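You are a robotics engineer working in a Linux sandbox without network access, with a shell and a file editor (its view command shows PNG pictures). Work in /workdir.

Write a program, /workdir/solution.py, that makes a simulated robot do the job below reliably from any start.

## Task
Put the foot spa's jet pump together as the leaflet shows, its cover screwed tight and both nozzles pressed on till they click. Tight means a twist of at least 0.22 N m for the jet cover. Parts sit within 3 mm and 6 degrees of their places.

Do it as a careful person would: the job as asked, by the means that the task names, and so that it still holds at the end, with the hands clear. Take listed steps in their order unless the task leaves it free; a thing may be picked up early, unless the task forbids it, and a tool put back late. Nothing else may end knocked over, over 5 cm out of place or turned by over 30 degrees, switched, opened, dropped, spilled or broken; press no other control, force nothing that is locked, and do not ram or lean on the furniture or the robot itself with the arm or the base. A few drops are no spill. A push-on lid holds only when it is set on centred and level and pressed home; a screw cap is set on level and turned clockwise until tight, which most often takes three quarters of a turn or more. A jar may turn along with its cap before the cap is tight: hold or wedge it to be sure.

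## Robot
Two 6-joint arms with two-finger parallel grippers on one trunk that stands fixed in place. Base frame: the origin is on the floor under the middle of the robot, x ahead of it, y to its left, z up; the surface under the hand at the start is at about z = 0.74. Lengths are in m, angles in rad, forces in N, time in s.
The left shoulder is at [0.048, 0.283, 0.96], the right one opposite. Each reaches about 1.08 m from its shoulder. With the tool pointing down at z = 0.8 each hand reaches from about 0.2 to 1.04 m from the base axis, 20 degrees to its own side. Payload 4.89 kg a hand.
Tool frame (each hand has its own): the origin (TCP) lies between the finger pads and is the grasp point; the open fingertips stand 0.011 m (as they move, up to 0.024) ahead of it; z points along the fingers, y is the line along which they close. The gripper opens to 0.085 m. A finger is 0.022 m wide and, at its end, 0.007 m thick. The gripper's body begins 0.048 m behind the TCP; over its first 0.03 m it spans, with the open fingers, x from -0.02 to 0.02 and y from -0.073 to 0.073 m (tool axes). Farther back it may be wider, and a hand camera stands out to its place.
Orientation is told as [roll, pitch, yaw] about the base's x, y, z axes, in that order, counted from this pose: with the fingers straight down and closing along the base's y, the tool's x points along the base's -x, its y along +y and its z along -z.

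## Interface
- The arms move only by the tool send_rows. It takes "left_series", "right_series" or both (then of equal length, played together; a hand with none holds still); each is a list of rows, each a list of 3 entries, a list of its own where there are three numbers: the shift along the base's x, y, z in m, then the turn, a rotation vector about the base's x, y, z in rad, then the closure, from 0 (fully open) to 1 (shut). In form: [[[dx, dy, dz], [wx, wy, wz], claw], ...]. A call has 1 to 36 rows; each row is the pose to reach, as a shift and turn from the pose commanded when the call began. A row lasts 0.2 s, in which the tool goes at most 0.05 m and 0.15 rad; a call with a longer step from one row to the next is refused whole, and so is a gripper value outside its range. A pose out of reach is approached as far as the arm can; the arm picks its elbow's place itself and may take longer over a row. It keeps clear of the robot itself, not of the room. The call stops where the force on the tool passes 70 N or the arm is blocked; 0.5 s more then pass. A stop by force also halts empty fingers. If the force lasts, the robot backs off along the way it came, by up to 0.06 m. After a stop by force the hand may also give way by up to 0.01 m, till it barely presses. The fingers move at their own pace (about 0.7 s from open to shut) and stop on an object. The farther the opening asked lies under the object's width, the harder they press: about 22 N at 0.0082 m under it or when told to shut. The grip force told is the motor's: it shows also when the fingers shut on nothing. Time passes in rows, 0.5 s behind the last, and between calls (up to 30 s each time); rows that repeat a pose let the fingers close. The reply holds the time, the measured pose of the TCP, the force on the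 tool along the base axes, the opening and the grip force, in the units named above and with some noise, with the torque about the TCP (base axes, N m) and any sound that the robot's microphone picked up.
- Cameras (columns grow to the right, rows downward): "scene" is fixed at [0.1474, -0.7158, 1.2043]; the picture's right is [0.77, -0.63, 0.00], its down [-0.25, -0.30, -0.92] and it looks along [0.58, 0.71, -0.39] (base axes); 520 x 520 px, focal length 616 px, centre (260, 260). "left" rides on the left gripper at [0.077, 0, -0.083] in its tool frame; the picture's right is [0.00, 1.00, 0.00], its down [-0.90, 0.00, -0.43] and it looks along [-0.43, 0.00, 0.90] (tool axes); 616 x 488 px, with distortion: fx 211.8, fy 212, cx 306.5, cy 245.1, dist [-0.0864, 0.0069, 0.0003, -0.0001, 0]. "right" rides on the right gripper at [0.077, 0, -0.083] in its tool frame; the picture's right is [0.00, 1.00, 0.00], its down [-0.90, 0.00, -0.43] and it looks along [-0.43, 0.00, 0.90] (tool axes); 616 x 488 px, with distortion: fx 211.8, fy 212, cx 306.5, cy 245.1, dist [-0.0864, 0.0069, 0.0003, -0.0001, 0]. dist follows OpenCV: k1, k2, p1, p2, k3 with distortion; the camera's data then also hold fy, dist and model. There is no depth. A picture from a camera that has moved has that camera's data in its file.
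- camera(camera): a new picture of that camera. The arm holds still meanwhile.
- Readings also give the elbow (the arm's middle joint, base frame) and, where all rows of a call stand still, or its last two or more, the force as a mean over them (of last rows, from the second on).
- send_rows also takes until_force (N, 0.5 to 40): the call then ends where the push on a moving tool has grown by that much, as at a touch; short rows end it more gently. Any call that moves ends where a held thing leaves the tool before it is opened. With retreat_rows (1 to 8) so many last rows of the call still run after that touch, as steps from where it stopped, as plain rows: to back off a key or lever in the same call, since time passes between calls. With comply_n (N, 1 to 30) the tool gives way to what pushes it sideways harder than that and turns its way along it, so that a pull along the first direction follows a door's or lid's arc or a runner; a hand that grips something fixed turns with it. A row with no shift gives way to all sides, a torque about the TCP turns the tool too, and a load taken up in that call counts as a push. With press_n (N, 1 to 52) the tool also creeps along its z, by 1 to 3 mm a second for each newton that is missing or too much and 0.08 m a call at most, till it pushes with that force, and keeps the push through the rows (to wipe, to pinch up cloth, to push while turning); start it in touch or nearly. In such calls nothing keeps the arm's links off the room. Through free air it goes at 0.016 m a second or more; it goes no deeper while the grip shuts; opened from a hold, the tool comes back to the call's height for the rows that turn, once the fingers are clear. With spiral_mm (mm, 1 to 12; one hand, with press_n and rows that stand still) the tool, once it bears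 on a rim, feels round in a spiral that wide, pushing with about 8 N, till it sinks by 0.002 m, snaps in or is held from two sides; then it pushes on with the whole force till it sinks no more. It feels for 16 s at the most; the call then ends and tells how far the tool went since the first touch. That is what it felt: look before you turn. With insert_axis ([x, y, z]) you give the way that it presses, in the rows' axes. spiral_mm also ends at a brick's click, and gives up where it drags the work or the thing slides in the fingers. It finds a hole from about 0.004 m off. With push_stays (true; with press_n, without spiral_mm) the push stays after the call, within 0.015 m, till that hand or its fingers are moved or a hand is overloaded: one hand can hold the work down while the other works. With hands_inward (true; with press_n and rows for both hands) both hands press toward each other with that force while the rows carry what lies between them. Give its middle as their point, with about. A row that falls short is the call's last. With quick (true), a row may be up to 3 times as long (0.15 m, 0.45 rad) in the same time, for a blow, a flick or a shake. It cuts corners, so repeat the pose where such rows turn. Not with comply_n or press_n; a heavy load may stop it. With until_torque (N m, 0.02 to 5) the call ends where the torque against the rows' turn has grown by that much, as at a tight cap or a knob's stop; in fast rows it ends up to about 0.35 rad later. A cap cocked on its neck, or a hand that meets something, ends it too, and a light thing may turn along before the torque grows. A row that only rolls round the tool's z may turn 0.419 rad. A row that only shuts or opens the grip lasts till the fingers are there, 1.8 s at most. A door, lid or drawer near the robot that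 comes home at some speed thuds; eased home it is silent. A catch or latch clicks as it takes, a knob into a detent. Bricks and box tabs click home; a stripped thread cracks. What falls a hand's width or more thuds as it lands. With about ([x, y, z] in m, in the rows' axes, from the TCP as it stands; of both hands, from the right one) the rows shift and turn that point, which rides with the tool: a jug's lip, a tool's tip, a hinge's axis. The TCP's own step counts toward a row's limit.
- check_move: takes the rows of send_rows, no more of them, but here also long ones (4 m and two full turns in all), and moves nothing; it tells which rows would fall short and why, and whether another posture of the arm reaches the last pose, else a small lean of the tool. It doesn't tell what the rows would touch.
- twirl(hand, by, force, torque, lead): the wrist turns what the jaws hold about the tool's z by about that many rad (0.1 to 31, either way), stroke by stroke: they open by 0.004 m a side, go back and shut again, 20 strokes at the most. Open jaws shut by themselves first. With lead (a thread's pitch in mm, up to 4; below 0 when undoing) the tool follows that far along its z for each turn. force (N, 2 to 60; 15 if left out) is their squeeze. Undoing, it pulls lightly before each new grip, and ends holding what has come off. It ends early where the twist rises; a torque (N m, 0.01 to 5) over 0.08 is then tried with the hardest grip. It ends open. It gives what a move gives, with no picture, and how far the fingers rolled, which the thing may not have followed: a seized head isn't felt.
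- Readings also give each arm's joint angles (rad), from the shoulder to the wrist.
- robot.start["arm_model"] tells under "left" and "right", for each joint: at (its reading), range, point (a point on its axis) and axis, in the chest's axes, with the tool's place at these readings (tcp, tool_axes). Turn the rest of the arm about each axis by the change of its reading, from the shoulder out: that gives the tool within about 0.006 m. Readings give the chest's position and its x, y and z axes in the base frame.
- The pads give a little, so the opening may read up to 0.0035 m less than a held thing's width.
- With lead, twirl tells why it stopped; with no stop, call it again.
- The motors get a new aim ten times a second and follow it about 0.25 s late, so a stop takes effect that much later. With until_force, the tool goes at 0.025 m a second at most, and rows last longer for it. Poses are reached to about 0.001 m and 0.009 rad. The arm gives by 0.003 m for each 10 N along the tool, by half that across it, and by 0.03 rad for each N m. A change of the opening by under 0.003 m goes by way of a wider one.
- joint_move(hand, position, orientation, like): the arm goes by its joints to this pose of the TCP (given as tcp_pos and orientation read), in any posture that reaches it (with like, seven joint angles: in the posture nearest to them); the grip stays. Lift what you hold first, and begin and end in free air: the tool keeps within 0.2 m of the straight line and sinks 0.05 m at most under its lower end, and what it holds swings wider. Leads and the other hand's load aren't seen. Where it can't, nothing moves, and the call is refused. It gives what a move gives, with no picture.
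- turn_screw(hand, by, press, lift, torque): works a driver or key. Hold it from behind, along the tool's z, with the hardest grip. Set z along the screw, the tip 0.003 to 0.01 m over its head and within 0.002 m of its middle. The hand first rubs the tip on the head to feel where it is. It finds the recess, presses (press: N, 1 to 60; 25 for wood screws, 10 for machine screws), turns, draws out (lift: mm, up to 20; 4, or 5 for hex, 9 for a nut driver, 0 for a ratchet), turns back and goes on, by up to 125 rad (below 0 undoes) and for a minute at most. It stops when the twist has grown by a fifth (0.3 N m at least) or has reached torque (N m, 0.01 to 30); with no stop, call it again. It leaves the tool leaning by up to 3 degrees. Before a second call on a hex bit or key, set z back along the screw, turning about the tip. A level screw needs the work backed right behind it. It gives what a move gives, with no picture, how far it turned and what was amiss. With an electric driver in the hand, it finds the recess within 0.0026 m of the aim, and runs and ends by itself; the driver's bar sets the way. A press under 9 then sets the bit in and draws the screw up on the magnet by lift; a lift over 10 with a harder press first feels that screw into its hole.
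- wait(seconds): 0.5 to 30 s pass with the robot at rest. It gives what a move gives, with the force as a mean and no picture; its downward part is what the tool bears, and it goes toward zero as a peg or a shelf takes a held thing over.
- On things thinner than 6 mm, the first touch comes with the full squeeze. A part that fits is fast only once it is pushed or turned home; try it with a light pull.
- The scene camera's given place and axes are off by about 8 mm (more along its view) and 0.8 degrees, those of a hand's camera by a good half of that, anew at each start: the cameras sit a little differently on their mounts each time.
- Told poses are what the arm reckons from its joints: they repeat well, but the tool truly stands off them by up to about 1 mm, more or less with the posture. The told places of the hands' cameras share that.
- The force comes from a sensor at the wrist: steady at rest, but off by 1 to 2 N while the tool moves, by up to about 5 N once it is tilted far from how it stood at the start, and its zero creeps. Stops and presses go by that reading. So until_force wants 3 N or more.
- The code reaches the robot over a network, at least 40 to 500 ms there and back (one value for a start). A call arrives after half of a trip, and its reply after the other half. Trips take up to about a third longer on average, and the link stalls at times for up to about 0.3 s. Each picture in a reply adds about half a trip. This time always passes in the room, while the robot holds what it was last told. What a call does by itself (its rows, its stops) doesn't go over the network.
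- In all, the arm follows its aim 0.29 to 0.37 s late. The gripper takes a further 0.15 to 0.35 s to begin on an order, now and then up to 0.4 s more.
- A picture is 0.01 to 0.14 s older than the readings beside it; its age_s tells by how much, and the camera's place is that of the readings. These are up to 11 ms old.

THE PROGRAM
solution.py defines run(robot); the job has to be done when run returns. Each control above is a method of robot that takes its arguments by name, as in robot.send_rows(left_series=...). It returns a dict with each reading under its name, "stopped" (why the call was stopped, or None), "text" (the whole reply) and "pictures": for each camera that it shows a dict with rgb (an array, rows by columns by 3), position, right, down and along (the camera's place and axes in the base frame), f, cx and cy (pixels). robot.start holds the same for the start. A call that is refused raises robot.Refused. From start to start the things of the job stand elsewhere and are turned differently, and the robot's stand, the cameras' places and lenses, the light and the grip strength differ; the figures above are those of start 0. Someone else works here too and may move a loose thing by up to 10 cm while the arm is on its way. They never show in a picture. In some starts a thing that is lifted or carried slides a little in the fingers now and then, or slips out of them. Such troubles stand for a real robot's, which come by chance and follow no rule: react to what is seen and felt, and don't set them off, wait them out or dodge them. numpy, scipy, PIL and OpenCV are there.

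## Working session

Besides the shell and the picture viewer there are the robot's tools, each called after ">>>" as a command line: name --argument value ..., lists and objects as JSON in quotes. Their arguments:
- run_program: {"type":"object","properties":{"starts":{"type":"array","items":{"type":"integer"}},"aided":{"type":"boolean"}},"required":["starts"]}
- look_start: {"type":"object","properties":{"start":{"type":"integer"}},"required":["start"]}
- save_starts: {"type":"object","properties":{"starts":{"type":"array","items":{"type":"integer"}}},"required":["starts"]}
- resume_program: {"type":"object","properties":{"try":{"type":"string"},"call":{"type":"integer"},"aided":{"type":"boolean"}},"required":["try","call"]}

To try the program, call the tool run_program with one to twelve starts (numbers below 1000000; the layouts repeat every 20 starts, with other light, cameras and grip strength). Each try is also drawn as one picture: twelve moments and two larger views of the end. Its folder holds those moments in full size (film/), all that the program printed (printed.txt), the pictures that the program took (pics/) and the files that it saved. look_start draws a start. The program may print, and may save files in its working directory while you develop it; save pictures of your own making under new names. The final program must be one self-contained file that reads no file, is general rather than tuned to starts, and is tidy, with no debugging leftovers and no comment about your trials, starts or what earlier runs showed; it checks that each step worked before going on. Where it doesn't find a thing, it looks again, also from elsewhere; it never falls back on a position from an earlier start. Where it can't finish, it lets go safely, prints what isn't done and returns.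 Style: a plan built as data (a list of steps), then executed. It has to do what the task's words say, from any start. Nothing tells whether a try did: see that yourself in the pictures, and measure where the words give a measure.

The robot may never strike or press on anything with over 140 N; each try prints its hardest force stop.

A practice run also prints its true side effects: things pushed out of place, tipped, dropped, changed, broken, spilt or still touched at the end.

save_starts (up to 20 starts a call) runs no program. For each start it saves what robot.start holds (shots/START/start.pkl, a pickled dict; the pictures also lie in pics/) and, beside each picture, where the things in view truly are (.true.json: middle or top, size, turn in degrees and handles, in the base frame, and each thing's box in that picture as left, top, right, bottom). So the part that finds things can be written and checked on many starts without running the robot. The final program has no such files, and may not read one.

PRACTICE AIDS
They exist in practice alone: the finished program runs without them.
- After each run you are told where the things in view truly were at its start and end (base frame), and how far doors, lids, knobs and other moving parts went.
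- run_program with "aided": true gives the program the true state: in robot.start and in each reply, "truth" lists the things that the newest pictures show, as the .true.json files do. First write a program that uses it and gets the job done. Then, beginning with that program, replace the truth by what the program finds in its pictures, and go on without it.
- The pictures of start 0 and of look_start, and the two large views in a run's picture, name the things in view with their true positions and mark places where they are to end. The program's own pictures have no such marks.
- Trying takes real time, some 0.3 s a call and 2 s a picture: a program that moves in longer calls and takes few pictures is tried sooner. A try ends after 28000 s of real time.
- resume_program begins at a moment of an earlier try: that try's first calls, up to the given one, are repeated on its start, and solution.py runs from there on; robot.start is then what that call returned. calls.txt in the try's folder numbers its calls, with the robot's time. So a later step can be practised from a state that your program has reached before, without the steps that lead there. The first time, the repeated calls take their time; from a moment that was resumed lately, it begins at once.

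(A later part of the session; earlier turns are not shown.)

```bash
cd /workdir && ls; cat mk.sh; wc src/*; cat src/a_vision.py
```

```text
mk.sh
my
pics
runs
shots
solution.py
src
start0
#!/bin/bash
cd /workdir; cat src/a_vision.py src/b_hand.py src/c_job.py "$@" > solution.py; python3 -m pyflakes solution.py 2>/dev/null; (cd /tmp && python3 -c "exec(open('/workdir/solution.py').read()); print('ok', len(FEELS))")
  531  3256 24899 src/a_vision.py
  169  1009  8366 src/b_hand.py
  588  3068 25063 src/c_job.py
  123  1103  8731 src/c_job0.py
   24   151  1455 src/x_drop.py
   21   208  1497 src/x_sab.py
   69   496  4016 src/z_dev.py
 1525  9291 74027 total
"""Assembles the foot spa's jet pump as its leaflet shows.

Shaft, thrust bush, impeller and hair screen go into the housing, the cover is screwed on
tight, and a nozzle is snapped onto each of its spouts. The job is the list PLAN at the end.
"""
from contextlib import suppress
from dataclasses import dataclass, replace
from itertools import product
from typing import Callable

import cv2
import numpy as np
from scipy.ndimage import gaussian_filter1d
from scipy.optimize import least_squares
from scipy.spatial.transform import Rotation

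MM = 0.001
UP = np.array([0.0, 0.0, 1.0])


class Trouble(Exception):
    """A step did not go as it should; it may be tried again."""


class Stuck(Exception):
    """The job cannot go on."""


# ---------------------------------------------------------------- the bench and the kit

TABLE_Z = 0.740
BENCH = (0.26, 1.12, -0.62, 0.70)   # x and y limits of the area that is searched
RIM_Z = TABLE_Z + 0.107             # the housing's rim
SPOUT_ARM = 0.036                   # from the cover's axis to a spout's
SPOUT_TOP = 0.021                   # above the cover's foot
PLATE = (0.065, 0.055)              # half sides of the plate on which the pump is bolted
LEAFLET_HALF, LEAFLET_DEPTH, LEAFLET_HEIGHT = 0.21, 0.14, 0.265


@dataclass(frozen=True)
class Edge:
    """A visible edge of a round thing. Lengths are in mm, from the middle of its foot."""
    span: str           # "all", "far" or "near" arc of a circle, or a cylinder's "sides"
    radius: float
    height: float
    channel: str        # see View.channel
    step: float         # how much higher the channel is inside the edge than outside
    top: float = 0.0    # where "sides" end


@dataclass(frozen=True)
class Part:
    name: str
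    height: float
    radius: float
    width: float        # where it is gripped
    grip: float         # how far the fingertips then are above its foot
    catch: float        # z of its foot where it may catch on its way home
    seat: float         # z of its foot once it is set in place
    home: float         # the same after a push
    edges: tuple


SHAFT = Part("shaft", 0.038, 0.004, 0.008, 0.024, RIM_Z - 0.038, RIM_Z - 0.048, RIM_Z - 0.048,
             (Edge("far", 4.1, 37.3, "blue", -0.3), Edge("sides", 4.4, 15, "blue", -0.3, 36)))
BUSH = Part("bush", 0.009, 0.010, 0.020, 0.0025, RIM_Z - 0.010, RIM_Z - 0.038, RIM_Z - 0.038,
            (Edge("far", 9.7, 9, "red", 0.5), Edge("all", 3.9, 9.5, "red", -0.3),
             Edge("sides", 9.7, 2, "red", 0.4, 9)))
IMPELLER = Part("impeller", 0.022, 0.026, 0.018, 0.0155, RIM_Z - 0.010, RIM_Z - 0.029, RIM_Z - 0.029,
                (Edge("far", 25.7, 6.7, "blue", 0.3), Edge("near", 25.6, 4, "blue", 0.25),
                 Edge("all", 3.9, 22, "blue", -0.2)))
SCREEN = Part("screen", 0.017, 0.0395, 0.014, 0.006, RIM_Z, RIM_Z - 0.006, RIM_Z - 0.006,
              (Edge("all", 39, 3, "grey", 0.08), Edge("far", 6.7, 17, "light", -0.25),
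               Edge("sides", 6.8, 6, "light", -0.25, 16)))
COVER = Part("cover", 0.028, 0.049, 0.040, 0.017, RIM_Z, RIM_Z - 0.003, RIM_Z - 0.003,
             (Edge("far", 48.7, 11.7, "grey", 0.1), Edge("near", 49, 10, "grey", 0.1)))
NOZZLE = Part("nozzle", 0.018, 0.009, 0.015, 0.0105, RIM_Z + 0.014, RIM_Z + 0.009, RIM_Z + 0.004,
              (Edge("far", 7.5, 17.7, "light", -0.35), Edge("sides", 7.5, 11, "light", -0.3, 18),
               Edge("all", 2.6, 18.3, "light", -0.1)))
COVER_TIGHT_Z = RIM_Z - 0.008       # of the cover's foot
BARE_SHAFT_EDGES = (Edge("far", 4.1, 37.3, "grey", 0.1), Edge("sides", 4.2, 8, "grey", 0.1, 36))
RIM_EDGES = (Edge("far", 43.7, 0, "cream", 0.12), Edge("all", 39.8, 0, "light", -0.15))
MOUTH_EDGES = (Edge("all", 2.7, 0, "light", -0.15),)

# ---------------------------------------------------------------- pictures

CHANNELS = {"light": (1 / 3, 1 / 3, 1 / 3), "red": (1, -1, 0), "blue": (-1, 0, 1),
            "grey": (0.5, -1, 0.5), "cream": (1, -0.25, -0.75)}


def unit(v):
    return v / np.maximum(np.linalg.norm(v, axis=-1, keepdims=True), 1e-12)


def at(xy, z):
    return np.array([xy[0], xy[1], z], float)


def heading(angle):
    return np.stack([np.cos(angle), np.sin(angle), np.zeros_like(angle, float)], -1)


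def around(count):
    return np.arange(count) * 2 * np.pi / count


def wrap(angle, period=2 * np.pi):
    return (angle + period / 2) % period - period / 2


def apart(a, b):
    """Level distance."""
    return np.linalg.norm(np.asarray(a)[..., :2] - np.asarray(b)[..., :2], axis=-1)


def pose(yaw, lean=0.0):
    """A turn from upright; lean tips the top backwards, which for a hand is towards its camera."""
    return Rotation.from_euler("yz", [-lean, yaw])


def tip_length(gap):
    """How far the fingertips stand ahead of the TCP."""
    return np.sqrt(0.057 ** 2 - (gap / 2 - 0.0055) ** 2) - 0.0329


class View:
    """A hand camera's picture. The mount is the camera's offset from the TCP and its turn."""

    def __init__(self, picture, tcp, turn, gap, mount):
        self.told_axes = np.stack([picture[k] for k in ("right", "down", "along")], 1)
        self.tcp, self.turn, self.gap = np.array(tcp), turn, gap
        self.focal = np.array([picture["f"], picture.get("fy", picture["f"])])
        self.middle = np.array([picture["cx"], picture["cy"]])
        self.dist = np.array(picture.get("dist", np.zeros(5)), float)
        self.set_mount(mount)
        rgb = cv2.GaussianBlur(np.asarray(picture["rgb"], np.float32), (0, 0), 0.6)
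        self.colour = rgb / self._table_colour(rgb)

    def set_mount(self, mount):
        self.eye = self.tcp + self.told_axes @ mount[:3]
        self.axes = self.told_axes @ Rotation.from_rotvec(mount[3:]).as_matrix()

    def _table_colour(self, rgb):
        x, y = np.meshgrid(np.arange(0.35, 0.95, 0.01), self.eye[1] + np.arange(-0.35, 0.35, 0.01))
        seen = self.sample(rgb, np.stack([x, y, np.full_like(x, TABLE_Z)], -1)).reshape(-1, 3)
        seen = seen[np.isfinite(seen).all(1)]
        if len(seen) < 100:
            seen = rgb[::8, ::8].reshape(-1, 3)
        green = seen[:, 1] - (seen[:, 0] + seen[:, 2]) / 2
        return np.maximum(np.median(seen[green >= np.percentile(green, 50)], 0), 5)

    def channel(self, name):
        """A mix of the colours, in which the table is 1 for "light" and 0 for the others."""
        return self.colour @ np.array(CHANNELS[name], np.float32)

    def least(self, mixes):
        return (self.colour @ np.array(mixes, np.float32).T).min(2)

    def project(self, points):
        p = (points - self.eye) @ self.axes
        depth = np.maximum(p[..., 2], 1e-6)
        x, y = p[..., 0] / depth, p[..., 1] / depth
        k1, k2, p1, p2, k3 = self.dist
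        r2 = np.minimum(x * x + y * y, 9.0)
        gain = 1 + r2 * (k1 + r2 * (k2 + r2 * k3))
        bent = np.stack([x * gain + 2 * p1 * x * y + p2 * (r2 + 2 * x * x),
                         y * gain + 2 * p2 * x * y + p1 * (r2 + 2 * y * y)], -1)
        return np.clip(self.middle + self.focal * bent, -5000, 5000)

    def hidden(self, points):
        """Whether the camera's own gripper is in the way of these points."""
        axes = self.turn.as_matrix()
        eye, rays = (self.eye - self.tcp) @ axes, (points - self.eye) @ axes
        cross = eye + rays * (-0.012 - eye[0]) / np.maximum(rays[..., :1], 1e-6)
        beside = 1.35 * abs(cross[..., 1]) > self.gap / 2 - 0.005
        return (cross[..., 2] > -tip_length(self.gap) - 0.003) & (beside | (cross[..., 2] > 0.035))

    @staticmethod
    def lookup(image, pixels):
        """The image at a 2-D array of pixels; NaN outside it."""
        return cv2.remap(image, pixels.astype(np.float32), None, cv2.INTER_LINEAR,
                         borderValue=(np.nan,) * 3)

    def sample(self, image, points):
        return self.lookup(image, self.project(points))


# ---------------------------------------------------------------- finding things roughly

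MAP_STEP = 0.002


@dataclass(frozen=True)
class Patch:
    """How a thing shows from afar: the least of its colour mixes steps between two radii (mm)."""
    mixes: tuple
    step: float
    inner: float
    outer: float
    height: float


BLUE, RED, CREAM = ((-1, 0, 1),), ((1, -1, 0), (1, 0, -1)), ((1, 0, -1), (0, 1, 0))
GREY, BLACK = ((1.5, -1.5, 0), (0, -1, 1)), ((-1, 0, 0), (0, -1, 0), (0, 0, -1))
WHITE = ((1, 0, 0), (0, 0, 1))
PATCHES = {
    "housing": Patch(CREAM, 0.12, 34, 58, 88),
    "block": Patch(BLUE, 0.25, 28.5, 47, 14),
    "shaft": Patch(WHITE, 0.15, 2, 24, 6),
    "bush": Patch(RED, 0.35, 6, 17, 6),
    "impeller": Patch(BLUE, 0.25, 20, 30, 7),
    "screen": Patch(GREY, 0.06, 34, 45, 2),
    "cover": Patch(GREY, 0.08, 44, 56, 8),
    "nozzle": Patch(BLACK, 0.45, 3, 17, 14),
}


def spot(view, name):
    """Places on the bench that look like this thing, as (score, xy), the best first."""
    patch = PATCHES[name]
    xs, ys = np.arange(*BENCH[:2], MAP_STEP), np.arange(*BENCH[2:], MAP_STEP)
    x, y = np.meshgrid(xs, ys, indexing="ij")
    points = np.stack([x, y, np.full_like(x, TABLE_Z + patch.height * MM)], -1)
    pixels = view.project(points)
    pixels[view.hidden(points) | (apart(points, view.eye) > 1.7 * (view.eye[2] - TABLE_Z))] = -9
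    pad = 32

    def chart(image):
        return np.pad(view.lookup(image, pixels), pad, constant_values=np.nan)

    def ring(image, radius):
        shifts = pad + np.rint(heading(around(24))[:, :2] * radius * MM / MAP_STEP).astype(int)
        return np.stack([image[i:i + len(xs), j:j + len(ys)] for i, j in shifts])

    light = view.channel("light")
    tint = np.maximum(abs(view.channel("grey")), abs(view.channel("blue")) / 2) / (light + 0.02)
    table = np.clip((0.15 - tint) / 0.06, 0, 1) * (light > 0.4)
    values = chart(view.least(patch.mixes))
    steps = np.clip((ring(values, patch.inner) - ring(values, patch.outer)) / patch.step, 0, 1)
    steps *= 0.4 + 0.6 * ring(chart(table.astype(np.float32)), patch.outer)
    score = cv2.GaussianBlur(np.nan_to_num(steps).mean(0), (0, 0), 1.0)
    found = []
    while len(found) < 5 and score.max() > 0.3:
        i, j = np.unravel_index(score.argmax(), score.shape)
        found.append((float(score[i, j]), np.array([xs[i], ys[j]])))
        score[np.hypot(x - xs[i], y - ys[j]) < patch.outer * MM] = 0
    return found


# ---------------------------------------------------------------- measuring things closely

class Outline:
    """Points on a round thing's visible edges, relative to the middle of its foot."""

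    def __init__(self, view, edges, foot, axis=UP):
        self.view = view
        self.images = {e.channel: view.channel(e.channel) for e in edges}
        sight = foot - view.eye
        away = sight - axis * (sight @ axis) + 1e-9
        reach = np.linalg.norm(away)
        away = away / reach
        across = np.cross(axis, away)
        points, normals, owners = [], [], []
        for index, edge in enumerate(edges):
            radius = edge.radius * MM
            limb = np.arccos(-min(1.0, radius / reach))     # where the wall turns into view
            if edge.span == "sides":
                heights = np.tile(np.arange(edge.height, edge.top, 1.2), 2)
                angles = np.repeat([limb, -limb], len(heights) // 2)
            else:
                angles = wrap(around(int(np.clip(6 * edge.radius, 24, 96))))
                if edge.span != "all":
                    angles = angles[(abs(angles) <= limb) == (edge.span == "far")]
                heights = np.full(len(angles), edge.height)
            outward = np.outer(np.cos(angles), away) + np.outer(np.sin(angles), across)
            points.append(radius * outward + np.outer(heights * MM, axis))
            normals.append(outward)
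            owners += [index] * len(angles)
        self.points, self.normals = np.vstack(points), np.vstack(normals)
        self.owners = np.array(owners)
        self.steps = np.array([edges[i].step for i in owners])
        self.channels = np.array([edges[i].channel for i in owners])
        along = np.where(np.array([edges[i].span == "sides" for i in owners])[:, None],
                         axis, np.cross(axis, self.normals))
        pixels = view.project(foot + self.points)
        tangent = unit(view.project(foot + self.points + along * 1e-4) - pixels)
        self.outward = tangent[:, ::-1] * [1, -1]           # the edges' normals in the picture
        moved = view.project(foot + self.points + self.normals * 1e-4) - pixels
        self.outward *= np.sign((moved * self.outward).sum(1))[:, None]

    def _values(self, pixels):
        """Each point's own channel at its row of pixels, in units of its step."""
        values = np.zeros(pixels.shape[:2])
        for name, image in self.images.items():
            rows = self.channels == name
            if rows.any():
                values[rows] = self.view.lookup(image, pixels[rows])
        return values / self.steps[:, None]

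    def match(self, feet):
        """How well (up to 1) the edges show for each of these places."""
        pixels = self.view.project(self.points[:, None] + feet[None])
        out = 1.5 * self.outward[:, None]
        steps = self._values(pixels - out) - self._values(pixels + out)
        return np.nan_to_num(np.tanh(1.5 * steps)).mean(0)

    def trace(self, points, width):
        """Finds the edges within so many pixels of these points; returns the share found."""
        offsets = np.arange(-width - 1, width + 1.01, 0.25)
        pixels = self.view.project(points)
        values = self._values(pixels[:, None] + offsets[:, None] * self.outward[:, None])
        slope = np.nan_to_num(-4 * gaussian_filter1d(values, 2.0, axis=1, order=1, mode="nearest"))
        rows, k = np.arange(len(points)), slope[:, 4:-4].argmax(1) + 4
        before, peak, after = slope[rows, k - 1], slope[rows, k], slope[rows, k + 1]
        self.found = (peak >= before) & (peak >= after) & (peak > 0.1)
        shift = offsets[k] + 0.125 * (before - after) / np.minimum(before - 2 * peak + after, -1e-9)
        self.traced = pixels + np.where(self.found, shift, 0)[:, None] * self.outward
        return self.found.mean()

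    def misses(self, points):
        """Pixels by which these points lie outside the traced edges."""
        return ((self.view.project(points) - self.traced) * self.outward).sum(1)[self.found]

    def agreement(self, points):
        return (abs(self.misses(points)) < 0.8).sum() / len(points)


def grid(*spans):
    """All shifts within the (half width, step) given for x, y and z."""
    axes = [np.arange(-half, half + step / 2, step) for half, step in spans]
    return np.stack(np.meshgrid(*axes), -1).reshape(-1, 3)


def measure(view, edges, foot, within, rise=0.0):
    """Fits an upright thing near this place; its height is free only if rise is given.

    Returns the middle of its foot and the share of its outline that agrees.
    """
    step = np.linalg.norm(foot - view.eye) / view.focal[0] * 1.3
    feet = foot + grid((within, step), (within, step), (rise, 0.003))
    foot = feet[Outline(view, edges, foot).match(feet).argmax()]
    outline = Outline(view, edges, foot)
    free = np.eye(3)[:3 if rise else 2] * MM
    for width in (2.5, 1.5):
        if outline.trace(foot + outline.points, width) < 0.2:
            return foot, 0.0
        fit = least_squares(lambda q: outline.misses(foot + q @ free + outline.points),
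                            np.zeros(len(free)), loss="soft_l1", f_scale=0.5)
        foot = foot + fit.x @ free
    return foot, outline.agreement(foot + outline.points)


def fit_housing(views, rims, mount):
    """Fits the camera's mount and the housing's axis to its rim, seen near `rims` in each view."""
    outlines = [Outline(view, RIM_EDGES, rim) for view, rim in zip(views, rims)]
    for outline, rim in zip(outlines, rims):
        outline.trace(rim + outline.points, 2.0)
    start = at(np.mean(rims, 0), RIM_Z)

    def rim_points(q, outline):
        outline.view.set_mount(mount + q[:6] * MM)
        wider = q[8:][outline.owners, None] * MM * outline.normals
        return start + at(q[6:8] * MM, 0) + outline.points + wider

    def misses(q):
        expected = np.r_[q[:3] / 8, q[3:6] / 12, q[8:] / 0.1]
        return np.concatenate([o.misses(rim_points(q, o)) for o in outlines] + [expected])

    q = least_squares(misses, np.zeros(10)).x
    for outline in outlines:
        outline.trace(rim_points(q, outline), 1.5)
    q = least_squares(misses, q, loss="soft_l1", f_scale=0.3).x
    agreement = min(o.agreement(rim_points(q, o)) for o in outlines)
    return mount + q[:6] * MM, start[:2] + q[6:8] * MM, agreement


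def spout_yaw(view, foot):
    """The direction of the line through the spouts of a cover with its foot here."""
    light = view.channel("light")
    mouths = foot + UP * SPOUT_TOP + SPOUT_ARM * heading(around(420))

    def ring(radius):
        return np.nan_to_num(view.sample(light, mouths[:, None] + radius * MM * heading(around(12))))

    dark = np.sort(ring(3.8), 1)[:, :6].mean(1) - ring(1.2).mean(1)
    pair = mouths.reshape(2, -1, 3)[:, dark.reshape(2, -1).sum(0).argmax()]
    (a, a_agrees), (b, b_agrees) = (measure(view, MOUTH_EDGES, mouth, 0.002) for mouth in pair)
    if min(a_agrees, b_agrees) < 0.5 or abs(apart(a, b) - 2 * SPOUT_ARM) > 0.004:
        raise Trouble("the cover's spouts were not made out")
    return np.arctan2(a[1] - b[1], a[0] - b[0])


def rise_across(view, channel, lines, normals, step):
    """How clearly (up to 1) the channel rises along the normals, for each line of points."""
    image = view.channel(channel)
    rise = view.sample(image, lines + normals) - view.sample(image, lines - normals)
    return np.nan_to_num(np.tanh(rise / step) * ~view.hidden(lines)).mean(1)


def plate_yaw(view, housing):
    """The direction of the long side of the pump's plate."""
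    yaws, score = np.arange(0, np.pi, 0.01)[:, None], 0
    for k in range(4):
        out, along = heading(yaws + k * np.pi / 2), heading(yaws + (k + 1) * np.pi / 2)
        side = out * PLATE[k % 2] + along * np.linspace(-1, 1, 30)[:, None] * PLATE[1 - k % 2]
        score += rise_across(view, "grey", at(housing, TABLE_Z + 0.003) + side, -0.003 * out, 0.06)
    return yaws[score.argmax(), 0]


def leaflet_face(view, housing):
    """Points all over the face of the leaflet that leans behind the pump; none if it is not seen."""
    yaws, distances = np.meshgrid(np.arange(-0.5, 0.5, 0.02), np.arange(0.1, 0.4, 0.004))
    backs = heading(yaws.reshape(-1, 1))
    feet = at(housing, TABLE_Z) + distances.reshape(-1, 1, 1) * backs
    lines = feet + np.arange(-0.4, 0.4, 0.01)[:, None] * np.cross(UP, backs)
    score = rise_across(view, "cream", lines, 0.005 * backs, 0.08)
    if score.max() < 0.08:
        return np.zeros((0, 3))
    line, back = lines[score.argmax()], backs[score.argmax(), 0]
    paper = rise_across(view, "cream", line[:, None], 0.005 * back, 0.04) - 0.3 * ~view.hidden(line)
    count = round(2 * LEAFLET_HALF / 0.01) + 1
    covered = np.convolve(paper, np.ones(count), "valid")
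    firsts = np.flatnonzero(covered > covered.max() - 1)
    foot = line[firsts[0]:firsts[-1] + count:2]
    slope = LEAFLET_DEPTH * back + LEAFLET_HEIGHT * UP
    return (foot[:, None] + np.linspace(0, 1, 14)[:, None] * slope).reshape(-1, 3)


# ---------------------------------------------------------------- telling how a fallen part lies

@dataclass(frozen=True)
class Shape:
    """A part as a stack of drums. Lengths are in mm and angles in degrees."""
    mixes: tuple        # its colour, as in Patch
    step: float
    drums: tuple        # (radius, bottom, top, darkness), from the foot up
    tilts: tuple        # at which it comes to rest
    hold: float         # how far from its foot it is gripped when it has fallen over
    steady: float       # the tilt from which it settles on its foot

    @property
    def length(self):
        return self.drums[-1][2] * MM

    def depth(self, tilt):
        """How far it reaches below the middle of its foot at this tilt (rad)."""
        return MM * max(radius * abs(np.sin(tilt)) - height * np.cos(tilt)
                        for radius, *ends, _ in self.drums for height in ends)


SHAPES = {
    "shaft": Shape(WHITE, 0.15, ((4, 0, 38, 0),), (0, 60, 90), 27, 0),
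    "bush": Shape(RED, 0.35, ((4, 0, 0, 1), (10, 0, 9, 0), (4, 9, 9, 1)), (0, 90), 12, 30),
    "impeller": Shape(BLUE, 0.25, ((4, 0, 0, 1), (26, 0, 6, 0), (17, 6, 12, 0), (9, 12, 22, 0), (4, 22, 22, 1)),
                      (0, 135, 180), 3, 55),
    "screen": Shape(GREY, 0.06, ((39.5, 0, 3, 0), (7, 3, 17, 0.5)), (0, 157, 180), 1.5, 60),
    "cover": Shape(GREY, 0.08, ((49, 0, 12, 0), (20, 12, 28, 0)), (0, 151, 180), 6, 60),
    "nozzle": Shape(GREY, 0.06, ((5, 0, 0, 1), (9, 0, 10, 0), (7.5, 10, 18, 1)), (0, 90, 180), 13, 20),
}


class Silhouette:
    """What several views show round a place, to be compared with a shape drawn there."""

    def __init__(self, views, shape, middle, half):
        self.shape, self.blur, self.samples = shape, max(0.002, half / 16), []
        for view in views:
            sight = unit(middle - view.eye)
            across = unit(np.cross(sight, view.axes[:, 0]))
            axes = np.array([across, np.cross(sight, across), sight])
            points = middle + grid((half, half / 20), (half, half / 20), (0, 1)) @ axes
            dark = np.clip((0.65 - view.colour.max(2)) / 0.2, 0, 1)
            own = np.clip((view.least(shape.mixes) - min(map(sum, shape.mixes))) / shape.step, dark, 1)
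            seen = np.vstack([view.sample(image, points[None]) for image in (own, dark)]).T
            clear = np.isfinite(seen).all(1) & ~view.hidden(points)
            self.samples.append((view.eye, sight, unit(points - view.eye)[clear], seen[clear]))
        self.seen = np.vstack([sample[3] for sample in self.samples])

    def draw(self, middles, axis, margin=0.0):
        """What the views would show with the shape's middle at each of these places."""
        layers = []
        for eye, sight, rays, _ in self.samples:
            across = unit(np.cross(rays, axis + 1e-6))
            along = np.cross(across, rays)
            feet = middles - axis * self.shape.length / 2 - eye
            u, v, sine, cosine = feet @ along.T, abs(feet @ across.T), along @ axis, abs(rays @ axis)
            drawn = np.zeros(u.shape + (2,))
            for radius, bottom, top, dark in self.shape.drums[::-1 if sight @ axis > 0 else 1]:
                radius = radius * MM + margin
                half = (top - bottom) * MM / 2 * sine + margin * (1 - cosine)
                half = half + cosine * np.sqrt(np.maximum(radius ** 2 - v ** 2, 0))
                inside = np.minimum(radius - v, half - abs(u + (top + bottom) * MM / 2 * sine))
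                drawn += np.clip(inside / self.blur + 0.5, 0, 1)[..., None] * ((1, dark) - drawn)
            layers.append(drawn)
        return np.concatenate(layers, 1)

    def contrast(self, middle, axis):
        """By how much (up to 1) its colour shows more within the shape than round it."""
        body, wider, widest = (self.draw(middle[None], axis, m)[0, :, 0] for m in (0, 0.002, 0.007))
        inside, outside = (mask @ self.seen[:, 0] / (mask.sum() + 1) for mask in (body, widest - wider))
        return inside - outside


def resting_pose(views, part, xy):
    """Fits a part that may lie any way; returns its foot, yaw, tilt and contrast."""
    shape, size = SHAPES[part.name], max(part.radius, part.height / 2)
    silhouette = Silhouette(views, shape, at(xy, TABLE_Z + 0.012), size + 0.022)
    shifts = grid((0.016, 0.004), (0.016, 0.004), (0, 1))
    if part is SHAFT:
        shifts = grid((0.024, 0.006), (0.024, 0.006), (0.009, 0.018)) + 0.009 * UP
    fits = []
    for tilt in np.radians(shape.tilts):
        middles = at(xy, TABLE_Z + shape.depth(tilt) + shape.length / 2 * np.cos(tilt)) + shifts
        turns = [pose(yaw, tilt) for yaw in around(16 if np.sin(tilt) > 0.01 else 1)]
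        errors = np.array([((silhouette.draw(middles, turn.apply(UP)) - silhouette.seen) ** 2).sum((1, 2))
                           for turn in turns])
        i, j = np.unravel_index(errors.argmin(), errors.shape)

        def placed(q, middle=middles[j], turn=turns[i]):
            return middle + q[:3] * MM, turn.apply(unit(at(q[3:] * MM / size, 1)))

        def misses(q, tilt=tilt, placed=placed):
            middle, axis = placed(q)
            unlikely = (0.3 * q[2], 10 * (np.arccos(axis[2]) - tilt))
            return np.r_[(silhouette.draw(middle[None], axis) - silhouette.seen).ravel(), unlikely]

        fit = least_squares(misses, np.full(5, 0.1), max_nfev=30)
        fits.append((fit.cost, *placed(fit.x)))
    _, middle, axis = min(fits, key=lambda fit: fit[0])
    return (middle - axis * shape.length / 2, np.arctan2(-axis[1], -axis[0]), np.arccos(axis[2]),
            silhouette.contrast(middle, axis))
```

```bash
cd /workdir && cat src/b_hand.py src/z_dev.py src/x_sab.py
```

```text
# ---------------------------------------------------------------- the arms

FULL_GAP = 0.085
FINGER_HALF = 0.011
MAX_STRETCH = 0.985
MAX_TWIST = 2.9                     # of a wrist, either way
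TRAVEL_Z = RIM_Z + 0.075            # a TCP height at which anything held clears the housing
# Balls (x, y, z, radius) that wrap a hand pointing straight down, and its camera, from the TCP.
BODY = np.array([(0, 0, 0.070, 0.030), (0, 0, 0.105, 0.042), (0, 0, 0.170, 0.048), (0, 0, 0.240, 0.060),
                 (-0.080, 0, 0.088, 0.027)])


def hull(gap):
    """The balls of BODY and those round the fingers."""
    tip = 0.006 - tip_length(gap)
    finger = np.array([(0.006, gap / 2 + 0.004, tip, 0.006), (-0.006, gap / 2 + 0.004, tip, 0.006),
                       (0, gap / 2 + 0.004, tip + 0.018, 0.012), (0, gap / 2 + 0.012, tip + 0.042, 0.018),
                       (0, gap / 8 + 0.040, 0.060, 0.024)])
    return np.vstack([BODY, finger, finger * [1, -1, 1, 1]])


def post_distance(posts, points):
    """From each point to the nearest of the upright cylinders (x, y, top, radius); below 0 inside."""
    beside, above = apart(points[:, None], posts) - posts[:, 3], points[:, 2:] - posts[:, 2]
    inside = np.minimum(np.maximum(beside, above), 0)
    return (np.hypot(np.maximum(beside, 0), np.maximum(above, 0)) + inside).min(1)


@dataclass
class Load:
    """A part in a hand."""
    part: Part
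    foot: np.ndarray    # from the TCP, with the hand straight down
    lean: float         # of the hand, when the part is upright
    yaw: float          # of the part, less the hand's


class Hand:
    """One arm. It keeps track of the commanded pose, from which all rows are counted."""

    def __init__(self, robot, side):
        self.robot, self.side = robot, side
        self.read(robot.start)
        self.aim, self.turn = self.pos, self.measured_turn
        self.claw = 1 - min(1.0, self.gap / FULL_GAP)
        self.load = None
        self.mount = None           # of its camera, see View
        self.housing = None         # the housing's axis as this arm reckons it
        self.rest = np.array([0.40, 0.60 if side == "left" else -0.60, 1.05])
        model = robot.start["arm_model"][side]
        joints, axes = np.array(model["point"]), np.array(model["axis"])
        self.shoulder = joints[0] + robot.start["chest position"]
        self.length = sum(np.linalg.norm(np.cross(joints[b] - joints[a], axes[1]))
                          for a, b in ((1, 3), (3, 4)))
        self.offset = (joints[6] - joints[0]) @ axes[1]
        self.wrist = abs((joints[6] - joints[4]) @ axes[5])
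        self.tool = abs((model["tcp"] - joints[5]) @ axes[6])

    def read(self, reply):
        self.reply = reply
        self.pos = np.array(reply[f"{self.side}_tcp_pos"])
        self.measured_turn = Rotation.from_euler("xyz", reply[f"{self.side}_orientation"])
        self.gap = reply[f"{self.side}_finger_gap"]
        self.force = np.array(reply[f"{self.side}_wrist_force"])
        self.twist = reply[f"{self.side}_moment"][2]
        return reply

    def bearing(self, place):
        """The yaw at which the wrist is in the middle of its range there."""
        x, y = np.asarray(place)[:2] - self.shoulder[:2]
        return np.arctan2(y, x) - np.arcsin(np.clip(self.offset / np.hypot(x, y), -1, 1))

    def links(self, pos, turn):
        """Where the wrist's bend and the forearm's end are at this pose."""
        back = turn.apply(UP)
        wrist = pos + back * self.tool
        across = heading(self.bearing(wrist) + np.pi / 2)
        bend = wrist - unit(np.cross(across, back)) * self.wrist
        return np.array([bend, bend - across * self.offset])

    def stretch(self, pos, turn):
        """How far the arm is stretched at this pose; 1 is a straight elbow."""
        return np.linalg.norm(self.links(pos, turn)[1] - self.shoulder) / self.length

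    def room(self, posts, pos, turn, gap):
        """How near hand and wrist come at this pose to the table or to posts (x, y, top, radius)."""
        balls = hull(gap)
        middles = np.vstack([pos + turn.apply(balls[:, :3]), self.links(pos, turn)])
        radii = np.r_[balls[:, 3], 0.07, 0.07]
        return min((post_distance(posts, middles) - radii).min(),
                   (middles[:, 2] - radii)[:len(BODY)].min() - TABLE_Z)

    def in_reach(self, pos, turn):
        """This place, drawn towards the shoulder as far as it has to be."""
        inward = unit(at(self.shoulder - pos, 0))
        while self.stretch(pos, turn) > MAX_STRETCH:
            pos = pos + 0.002 * inward
        return pos

    def slide(self, pos, turn, shares, **options):
        """Sends rows at these shares of the way to a pose; returns why they stopped, if so."""
        shift, swing = pos - self.aim, (turn * self.turn.inv()).as_rotvec()
        return self.play(shift, swing, shares, **options)

    def play(self, shift, swing, shares, **options):
        rows = [[(shift * s).tolist(), (swing * s).tolist(), float(self.claw)] for s in shares]
        stopped = self.read(self.robot.send_rows(**{f"{self.side}_series": rows}, **options))["stopped"]
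        share = 1.0
        if stopped:
            shares = np.linspace(0, 1, 2001)[:, None]
            turns = Rotation.from_rotvec(shares * swing) * self.turn * self.measured_turn.inv()
            off = np.linalg.norm(self.aim + shares * shift - self.pos, axis=1)
            share = shares[np.hypot(off, 0.1 * turns.magnitude()).argmin(), 0]
        self.aim = self.aim + share * shift
        self.turn = Rotation.from_rotvec(share * swing) * self.turn
        short = "out of reach" in self.reply["text"]
        if short or "now the measured one" in (stopped or ""):
            self.aim, self.turn = self.pos, self.measured_turn
        if self.load and (self.gap < 0.003 or "left the tool" in (stopped or "")):
            self.load = None
            raise Trouble("it slipped out of the fingers")
        if short:
            raise Trouble(f"the {self.side} arm does not reach that far")
        return stopped

    def move(self, pos, turn=None, gap=None, speed=0.22):
        """Goes straight through free air, starting and ending gently."""
        turn = self.turn if turn is None else turn
        if gap is not None:
            self.claw = 1 - gap / FULL_GAP
        angle = (turn * self.turn.inv()).magnitude()
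        yaws = [self.bearing(p) + wrap(t.as_euler("xyz")[2] - self.bearing(p))
                for p, t in ((self.aim, self.turn), (pos, turn))]
        steps = max(np.linalg.norm(pos - self.aim) / (0.2 * speed), angle / 0.14)
        if steps > 30 or abs(yaws[1] - yaws[0]) > 2.5:
            self.move((self.aim + pos) / 2, pose(np.mean(yaws) - yaws[0]) * self.turn, speed=speed)
            return self.move(pos, turn, speed=speed)
        pace = np.r_[0.5, np.ones(int(steps)), 0.5, 0.15]
        stopped = self.slide(pos, turn, np.cumsum(pace) / pace.sum())
        if stopped or np.linalg.norm(self.pos - self.aim) > 0.004:
            self.aim, self.turn = self.pos, self.measured_turn
            raise Trouble(f"the {self.side} arm did not get where it was sent ({stopped})")

    def lower(self, pos, force=4.0, step=0.002):
        """Feels its way to a place; returns whether it touched something on the way."""
        count = int(np.clip(np.ceil(np.linalg.norm(pos - self.aim) / step), 1, 36))
        return bool(self.slide(pos, self.turn, np.arange(1, count + 1) / count, until_force=force))

    def travel(self, pos, turn, gap=None):
        """Goes over everything on the bench to a pose."""
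        height = max(TRAVEL_Z, pos[2])
        if self.aim[2] < TRAVEL_Z - 0.001:
            self.move(self.in_reach(at(self.aim, TRAVEL_Z), self.turn))
        self.move(self.in_reach(at(pos, height), turn), turn, gap)
        if pos[2] < height:
            self.move(pos)

    def set_gap(self, gap):
        self.claw, self.load = 1 - min(gap / FULL_GAP, 1), None
        self.slide(self.aim, self.turn, [0])

    def look(self):
        picture = self.robot.camera(camera=self.side)["pictures"][self.side]
        if self.mount is None:
            offset = np.asarray(picture["position"]) - self.pos
            self.mount = np.r_[[offset @ picture[k] for k in ("right", "down", "along")], 0, 0, 0]
        return View(picture, self.pos, self.turn, self.gap, self.mount)


# ======== development harness ========
import pickle as _pk, time as _time, sys as _sys
_LOG = []; _STATE = {}
_NAMES = {'block':'drying block','bush':'thrust bush','impeller':'impeller','screen':'hair screen','cover':'jet cover','nozzle':'jet nozzle','shaft':'ceramic shaft'}
_F = open('notes.txt', 'w')
def _fmt(a):
    if isinstance(a, np.ndarray): return ('[' + ' '.join(_fmt(x) for x in a.tolist()) + ']' if a.size < 20 else 'arr%s' % (a.shape,)) if a.ndim else _fmt(float(a))
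    if isinstance(a, (float, np.floating)): return '%.4g' % round(float(a), 4)
    if isinstance(a, (list, tuple)): return '(' + ' '.join(filter(None, map(_fmt, a))) + ')'
    if isinstance(a, dict): return '{' + ' '.join(f'{k}:{_fmt(x)}' for k, x in a.items()) + '}'
    if isinstance(a, Part): return a.name
    if isinstance(a, Hand): return a.side
    if isinstance(a, Sighting): return _fmt((a.name, a.xy, a.score))
    if isinstance(a, Grip): return _fmt((a.hand, a.yaw, a.lean, a.tilt)) if a.hand else ''
    if a is None or isinstance(a, (str, int, bool, np.bool_, np.integer, Exception)): return str(a)
    return '.'
def note(*a):
    _F.write('%d ' % _STATE.get('n', 0) + ' '.join(_fmt(x) for x in a) + '\n'); _F.flush()
def true(name, near=None):
    T = [t for t in _STATE.get('truth') or [] if t['name'] == _NAMES[name]]
    if not T: return None
    t = min(T, key=lambda t: 0 if near is None else np.linalg.norm(np.array(t['centre']) - near))
    return (t['centre'], t['yaw'], t['tilt'])
class _Spy:
    def __init__(s, r): s.r = r
    def __getattr__(s, k):
        f = getattr(s.r, k)
        if k in ('start', 'Refused'): return f
        def g(**kw):
            r = f(**kw); _STATE['n'] = _STATE.get('n', 0) + 1; _STATE['t'] = r.get('t', _STATE.get('t'))
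            if k == 'camera': _STATE['truth'] = r.get('truth'); _STATE['pic'] = r['pictures'][kw['camera']]
            ex = [l for l in r['text'].split('\n') if not l.startswith(('t:', 'left_', 'right_', 'chest', 'left joints', 'right joints', 'taken')) and 'changed by as much as' not in l]
            if ex: note('  >>', ex)
            return r
        return g
_look = Hand.look
def _look2(self):
    v = _look(self); p = dict(_STATE['pic']); p.pop('rgb'); fr = _sys._getframe(1)
    _LOG.append(dict(pic=p, n=_STATE['n'], tcp=self.pos, mount=self.mount, turn=self.turn.as_rotvec(), gap=self.gap, side=self.side, housing=self.housing, truth=_STATE['truth'], tag=(fr.f_code.co_name, getattr(fr.f_locals.get('part'), 'name', None))))
    return v
Hand.look = _look2
def _trace(owner, name, extra=None, before=False):
    f = owner[name] if isinstance(owner, dict) else getattr(owner, name)
    def g(*a, **k):
        if before: note('==', name, a[1:])
        try: r = f(*a, **k)
        except Exception as e: note('!!', name, a, e); raise
        if not before: note(name, a, '->', r, extra(*a) if extra else '')
        return r
    if isinstance(owner, dict): owner[name] = g
    else: setattr(owner, name, g)
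_G = globals()
_trace(_G, 'resting_pose', lambda v, p, xy: true(p.name, at(xy, .75)))
for _n in ('best_grip', 'set_down_pose', 'spout_yaw', 'plate_yaw', 'fit_housing', 'feel_foot', 'pinch', 'set_aside', 'take'): _trace(_G, _n)
_trace(_G, 'measure', lambda v, e, f, *a: next((true(p.name, f) for p in (SHAFT, BUSH, IMPELLER, SCREEN, COVER, NOZZLE) if p.edges is e), ''))
_trace(_G, 'tighten', lambda h, *a: (h.twist, h.force))
_trace(Hand, 'lower', lambda h, *a: (h.pos, h.force, h.load and ('foot', h.pos[2] + h.turn.apply(h.load.foot)[2])))
_trace(Hand, 'set_gap', lambda h, *a: (h.gap, h.reply[h.side + '_finger_force']))
_carry = carry_out
def carry_out(bench, step, troubles):
    note('====', step.text); _STATE['bench'] = bench; _STATE['step'] = step; return _carry(bench, step, troubles)
_run = run
def run(robot):
    t0 = _time.process_time(); _STATE['robot'] = _Spy(robot)
    try: _run(_STATE['robot'])
    finally:
        _pk.dump(_LOG, open('log.pkl', 'wb')); note('cpu', _time.process_time() - t0, 't', _STATE.get('t'))

# sabotage: after the first pick of each part, put it down fallen over
_fetch = fetch; _DONE = set()
def fetch(bench, part):
    hand = _fetch(bench, part); key = _STATE['step'].text
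    if key in _DONE or part is COVER: return hand
    _DONE.add(key); rng = np.random.default_rng(int(hand.pos[0] * 1e5))
    posts = bench.posts(); s = 1 if hand.side == 'left' else -1
    cand = [(x, s * y) for x in np.arange(.45, .6, .02) for y in np.arange(.1, .45, .03)]
    cand = [c for c in cand if hand.stretch(at(c, .93), pose(hand.bearing(c), -1.5)) < .96 and hand.room(posts, at(c, .81), pose(hand.bearing(c), -1.5), .085) > .01]
    xy = max(cand, key=lambda c: (apart(posts, c) - posts[:, 3]).min()); b = hand.bearing(xy)
    if part in (IMPELLER, SCREEN) or (part is NOZZLE and 'second' in key):
        hand.travel(at(xy, TABLE_Z + .01) - pose(b).apply(hand.load.foot), pose(b)); hand.lower(hand.aim - .015 * UP); let_go(hand)
        g = Grip(replace(part, grip=.002, width=.052) if part is IMPELLER else part, at(xy, TABLE_Z), b, 0, 0.72, hand)
        hover(hand, g.tcp, g.turn); pick_up(g)
    lean = -1.52 if part is not SHAFT else -0.6
    hand.travel(at(xy, TRAVEL_Z), pose(b))
    yaw = b + (rng.uniform(-2.5, 2.5) if part is SHAFT else rng.uniform(-.3, .3))
    hand.travel(at(xy, .795 if part is not SHAFT else .785), pose(yaw, lean)); let_go(hand, .03); hand.move(hand.aim, pose(b))
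    hand.look(); note('LANDED', part.name, true(part.name, at(xy, .75)))
    raise Trouble('sabotage')
```

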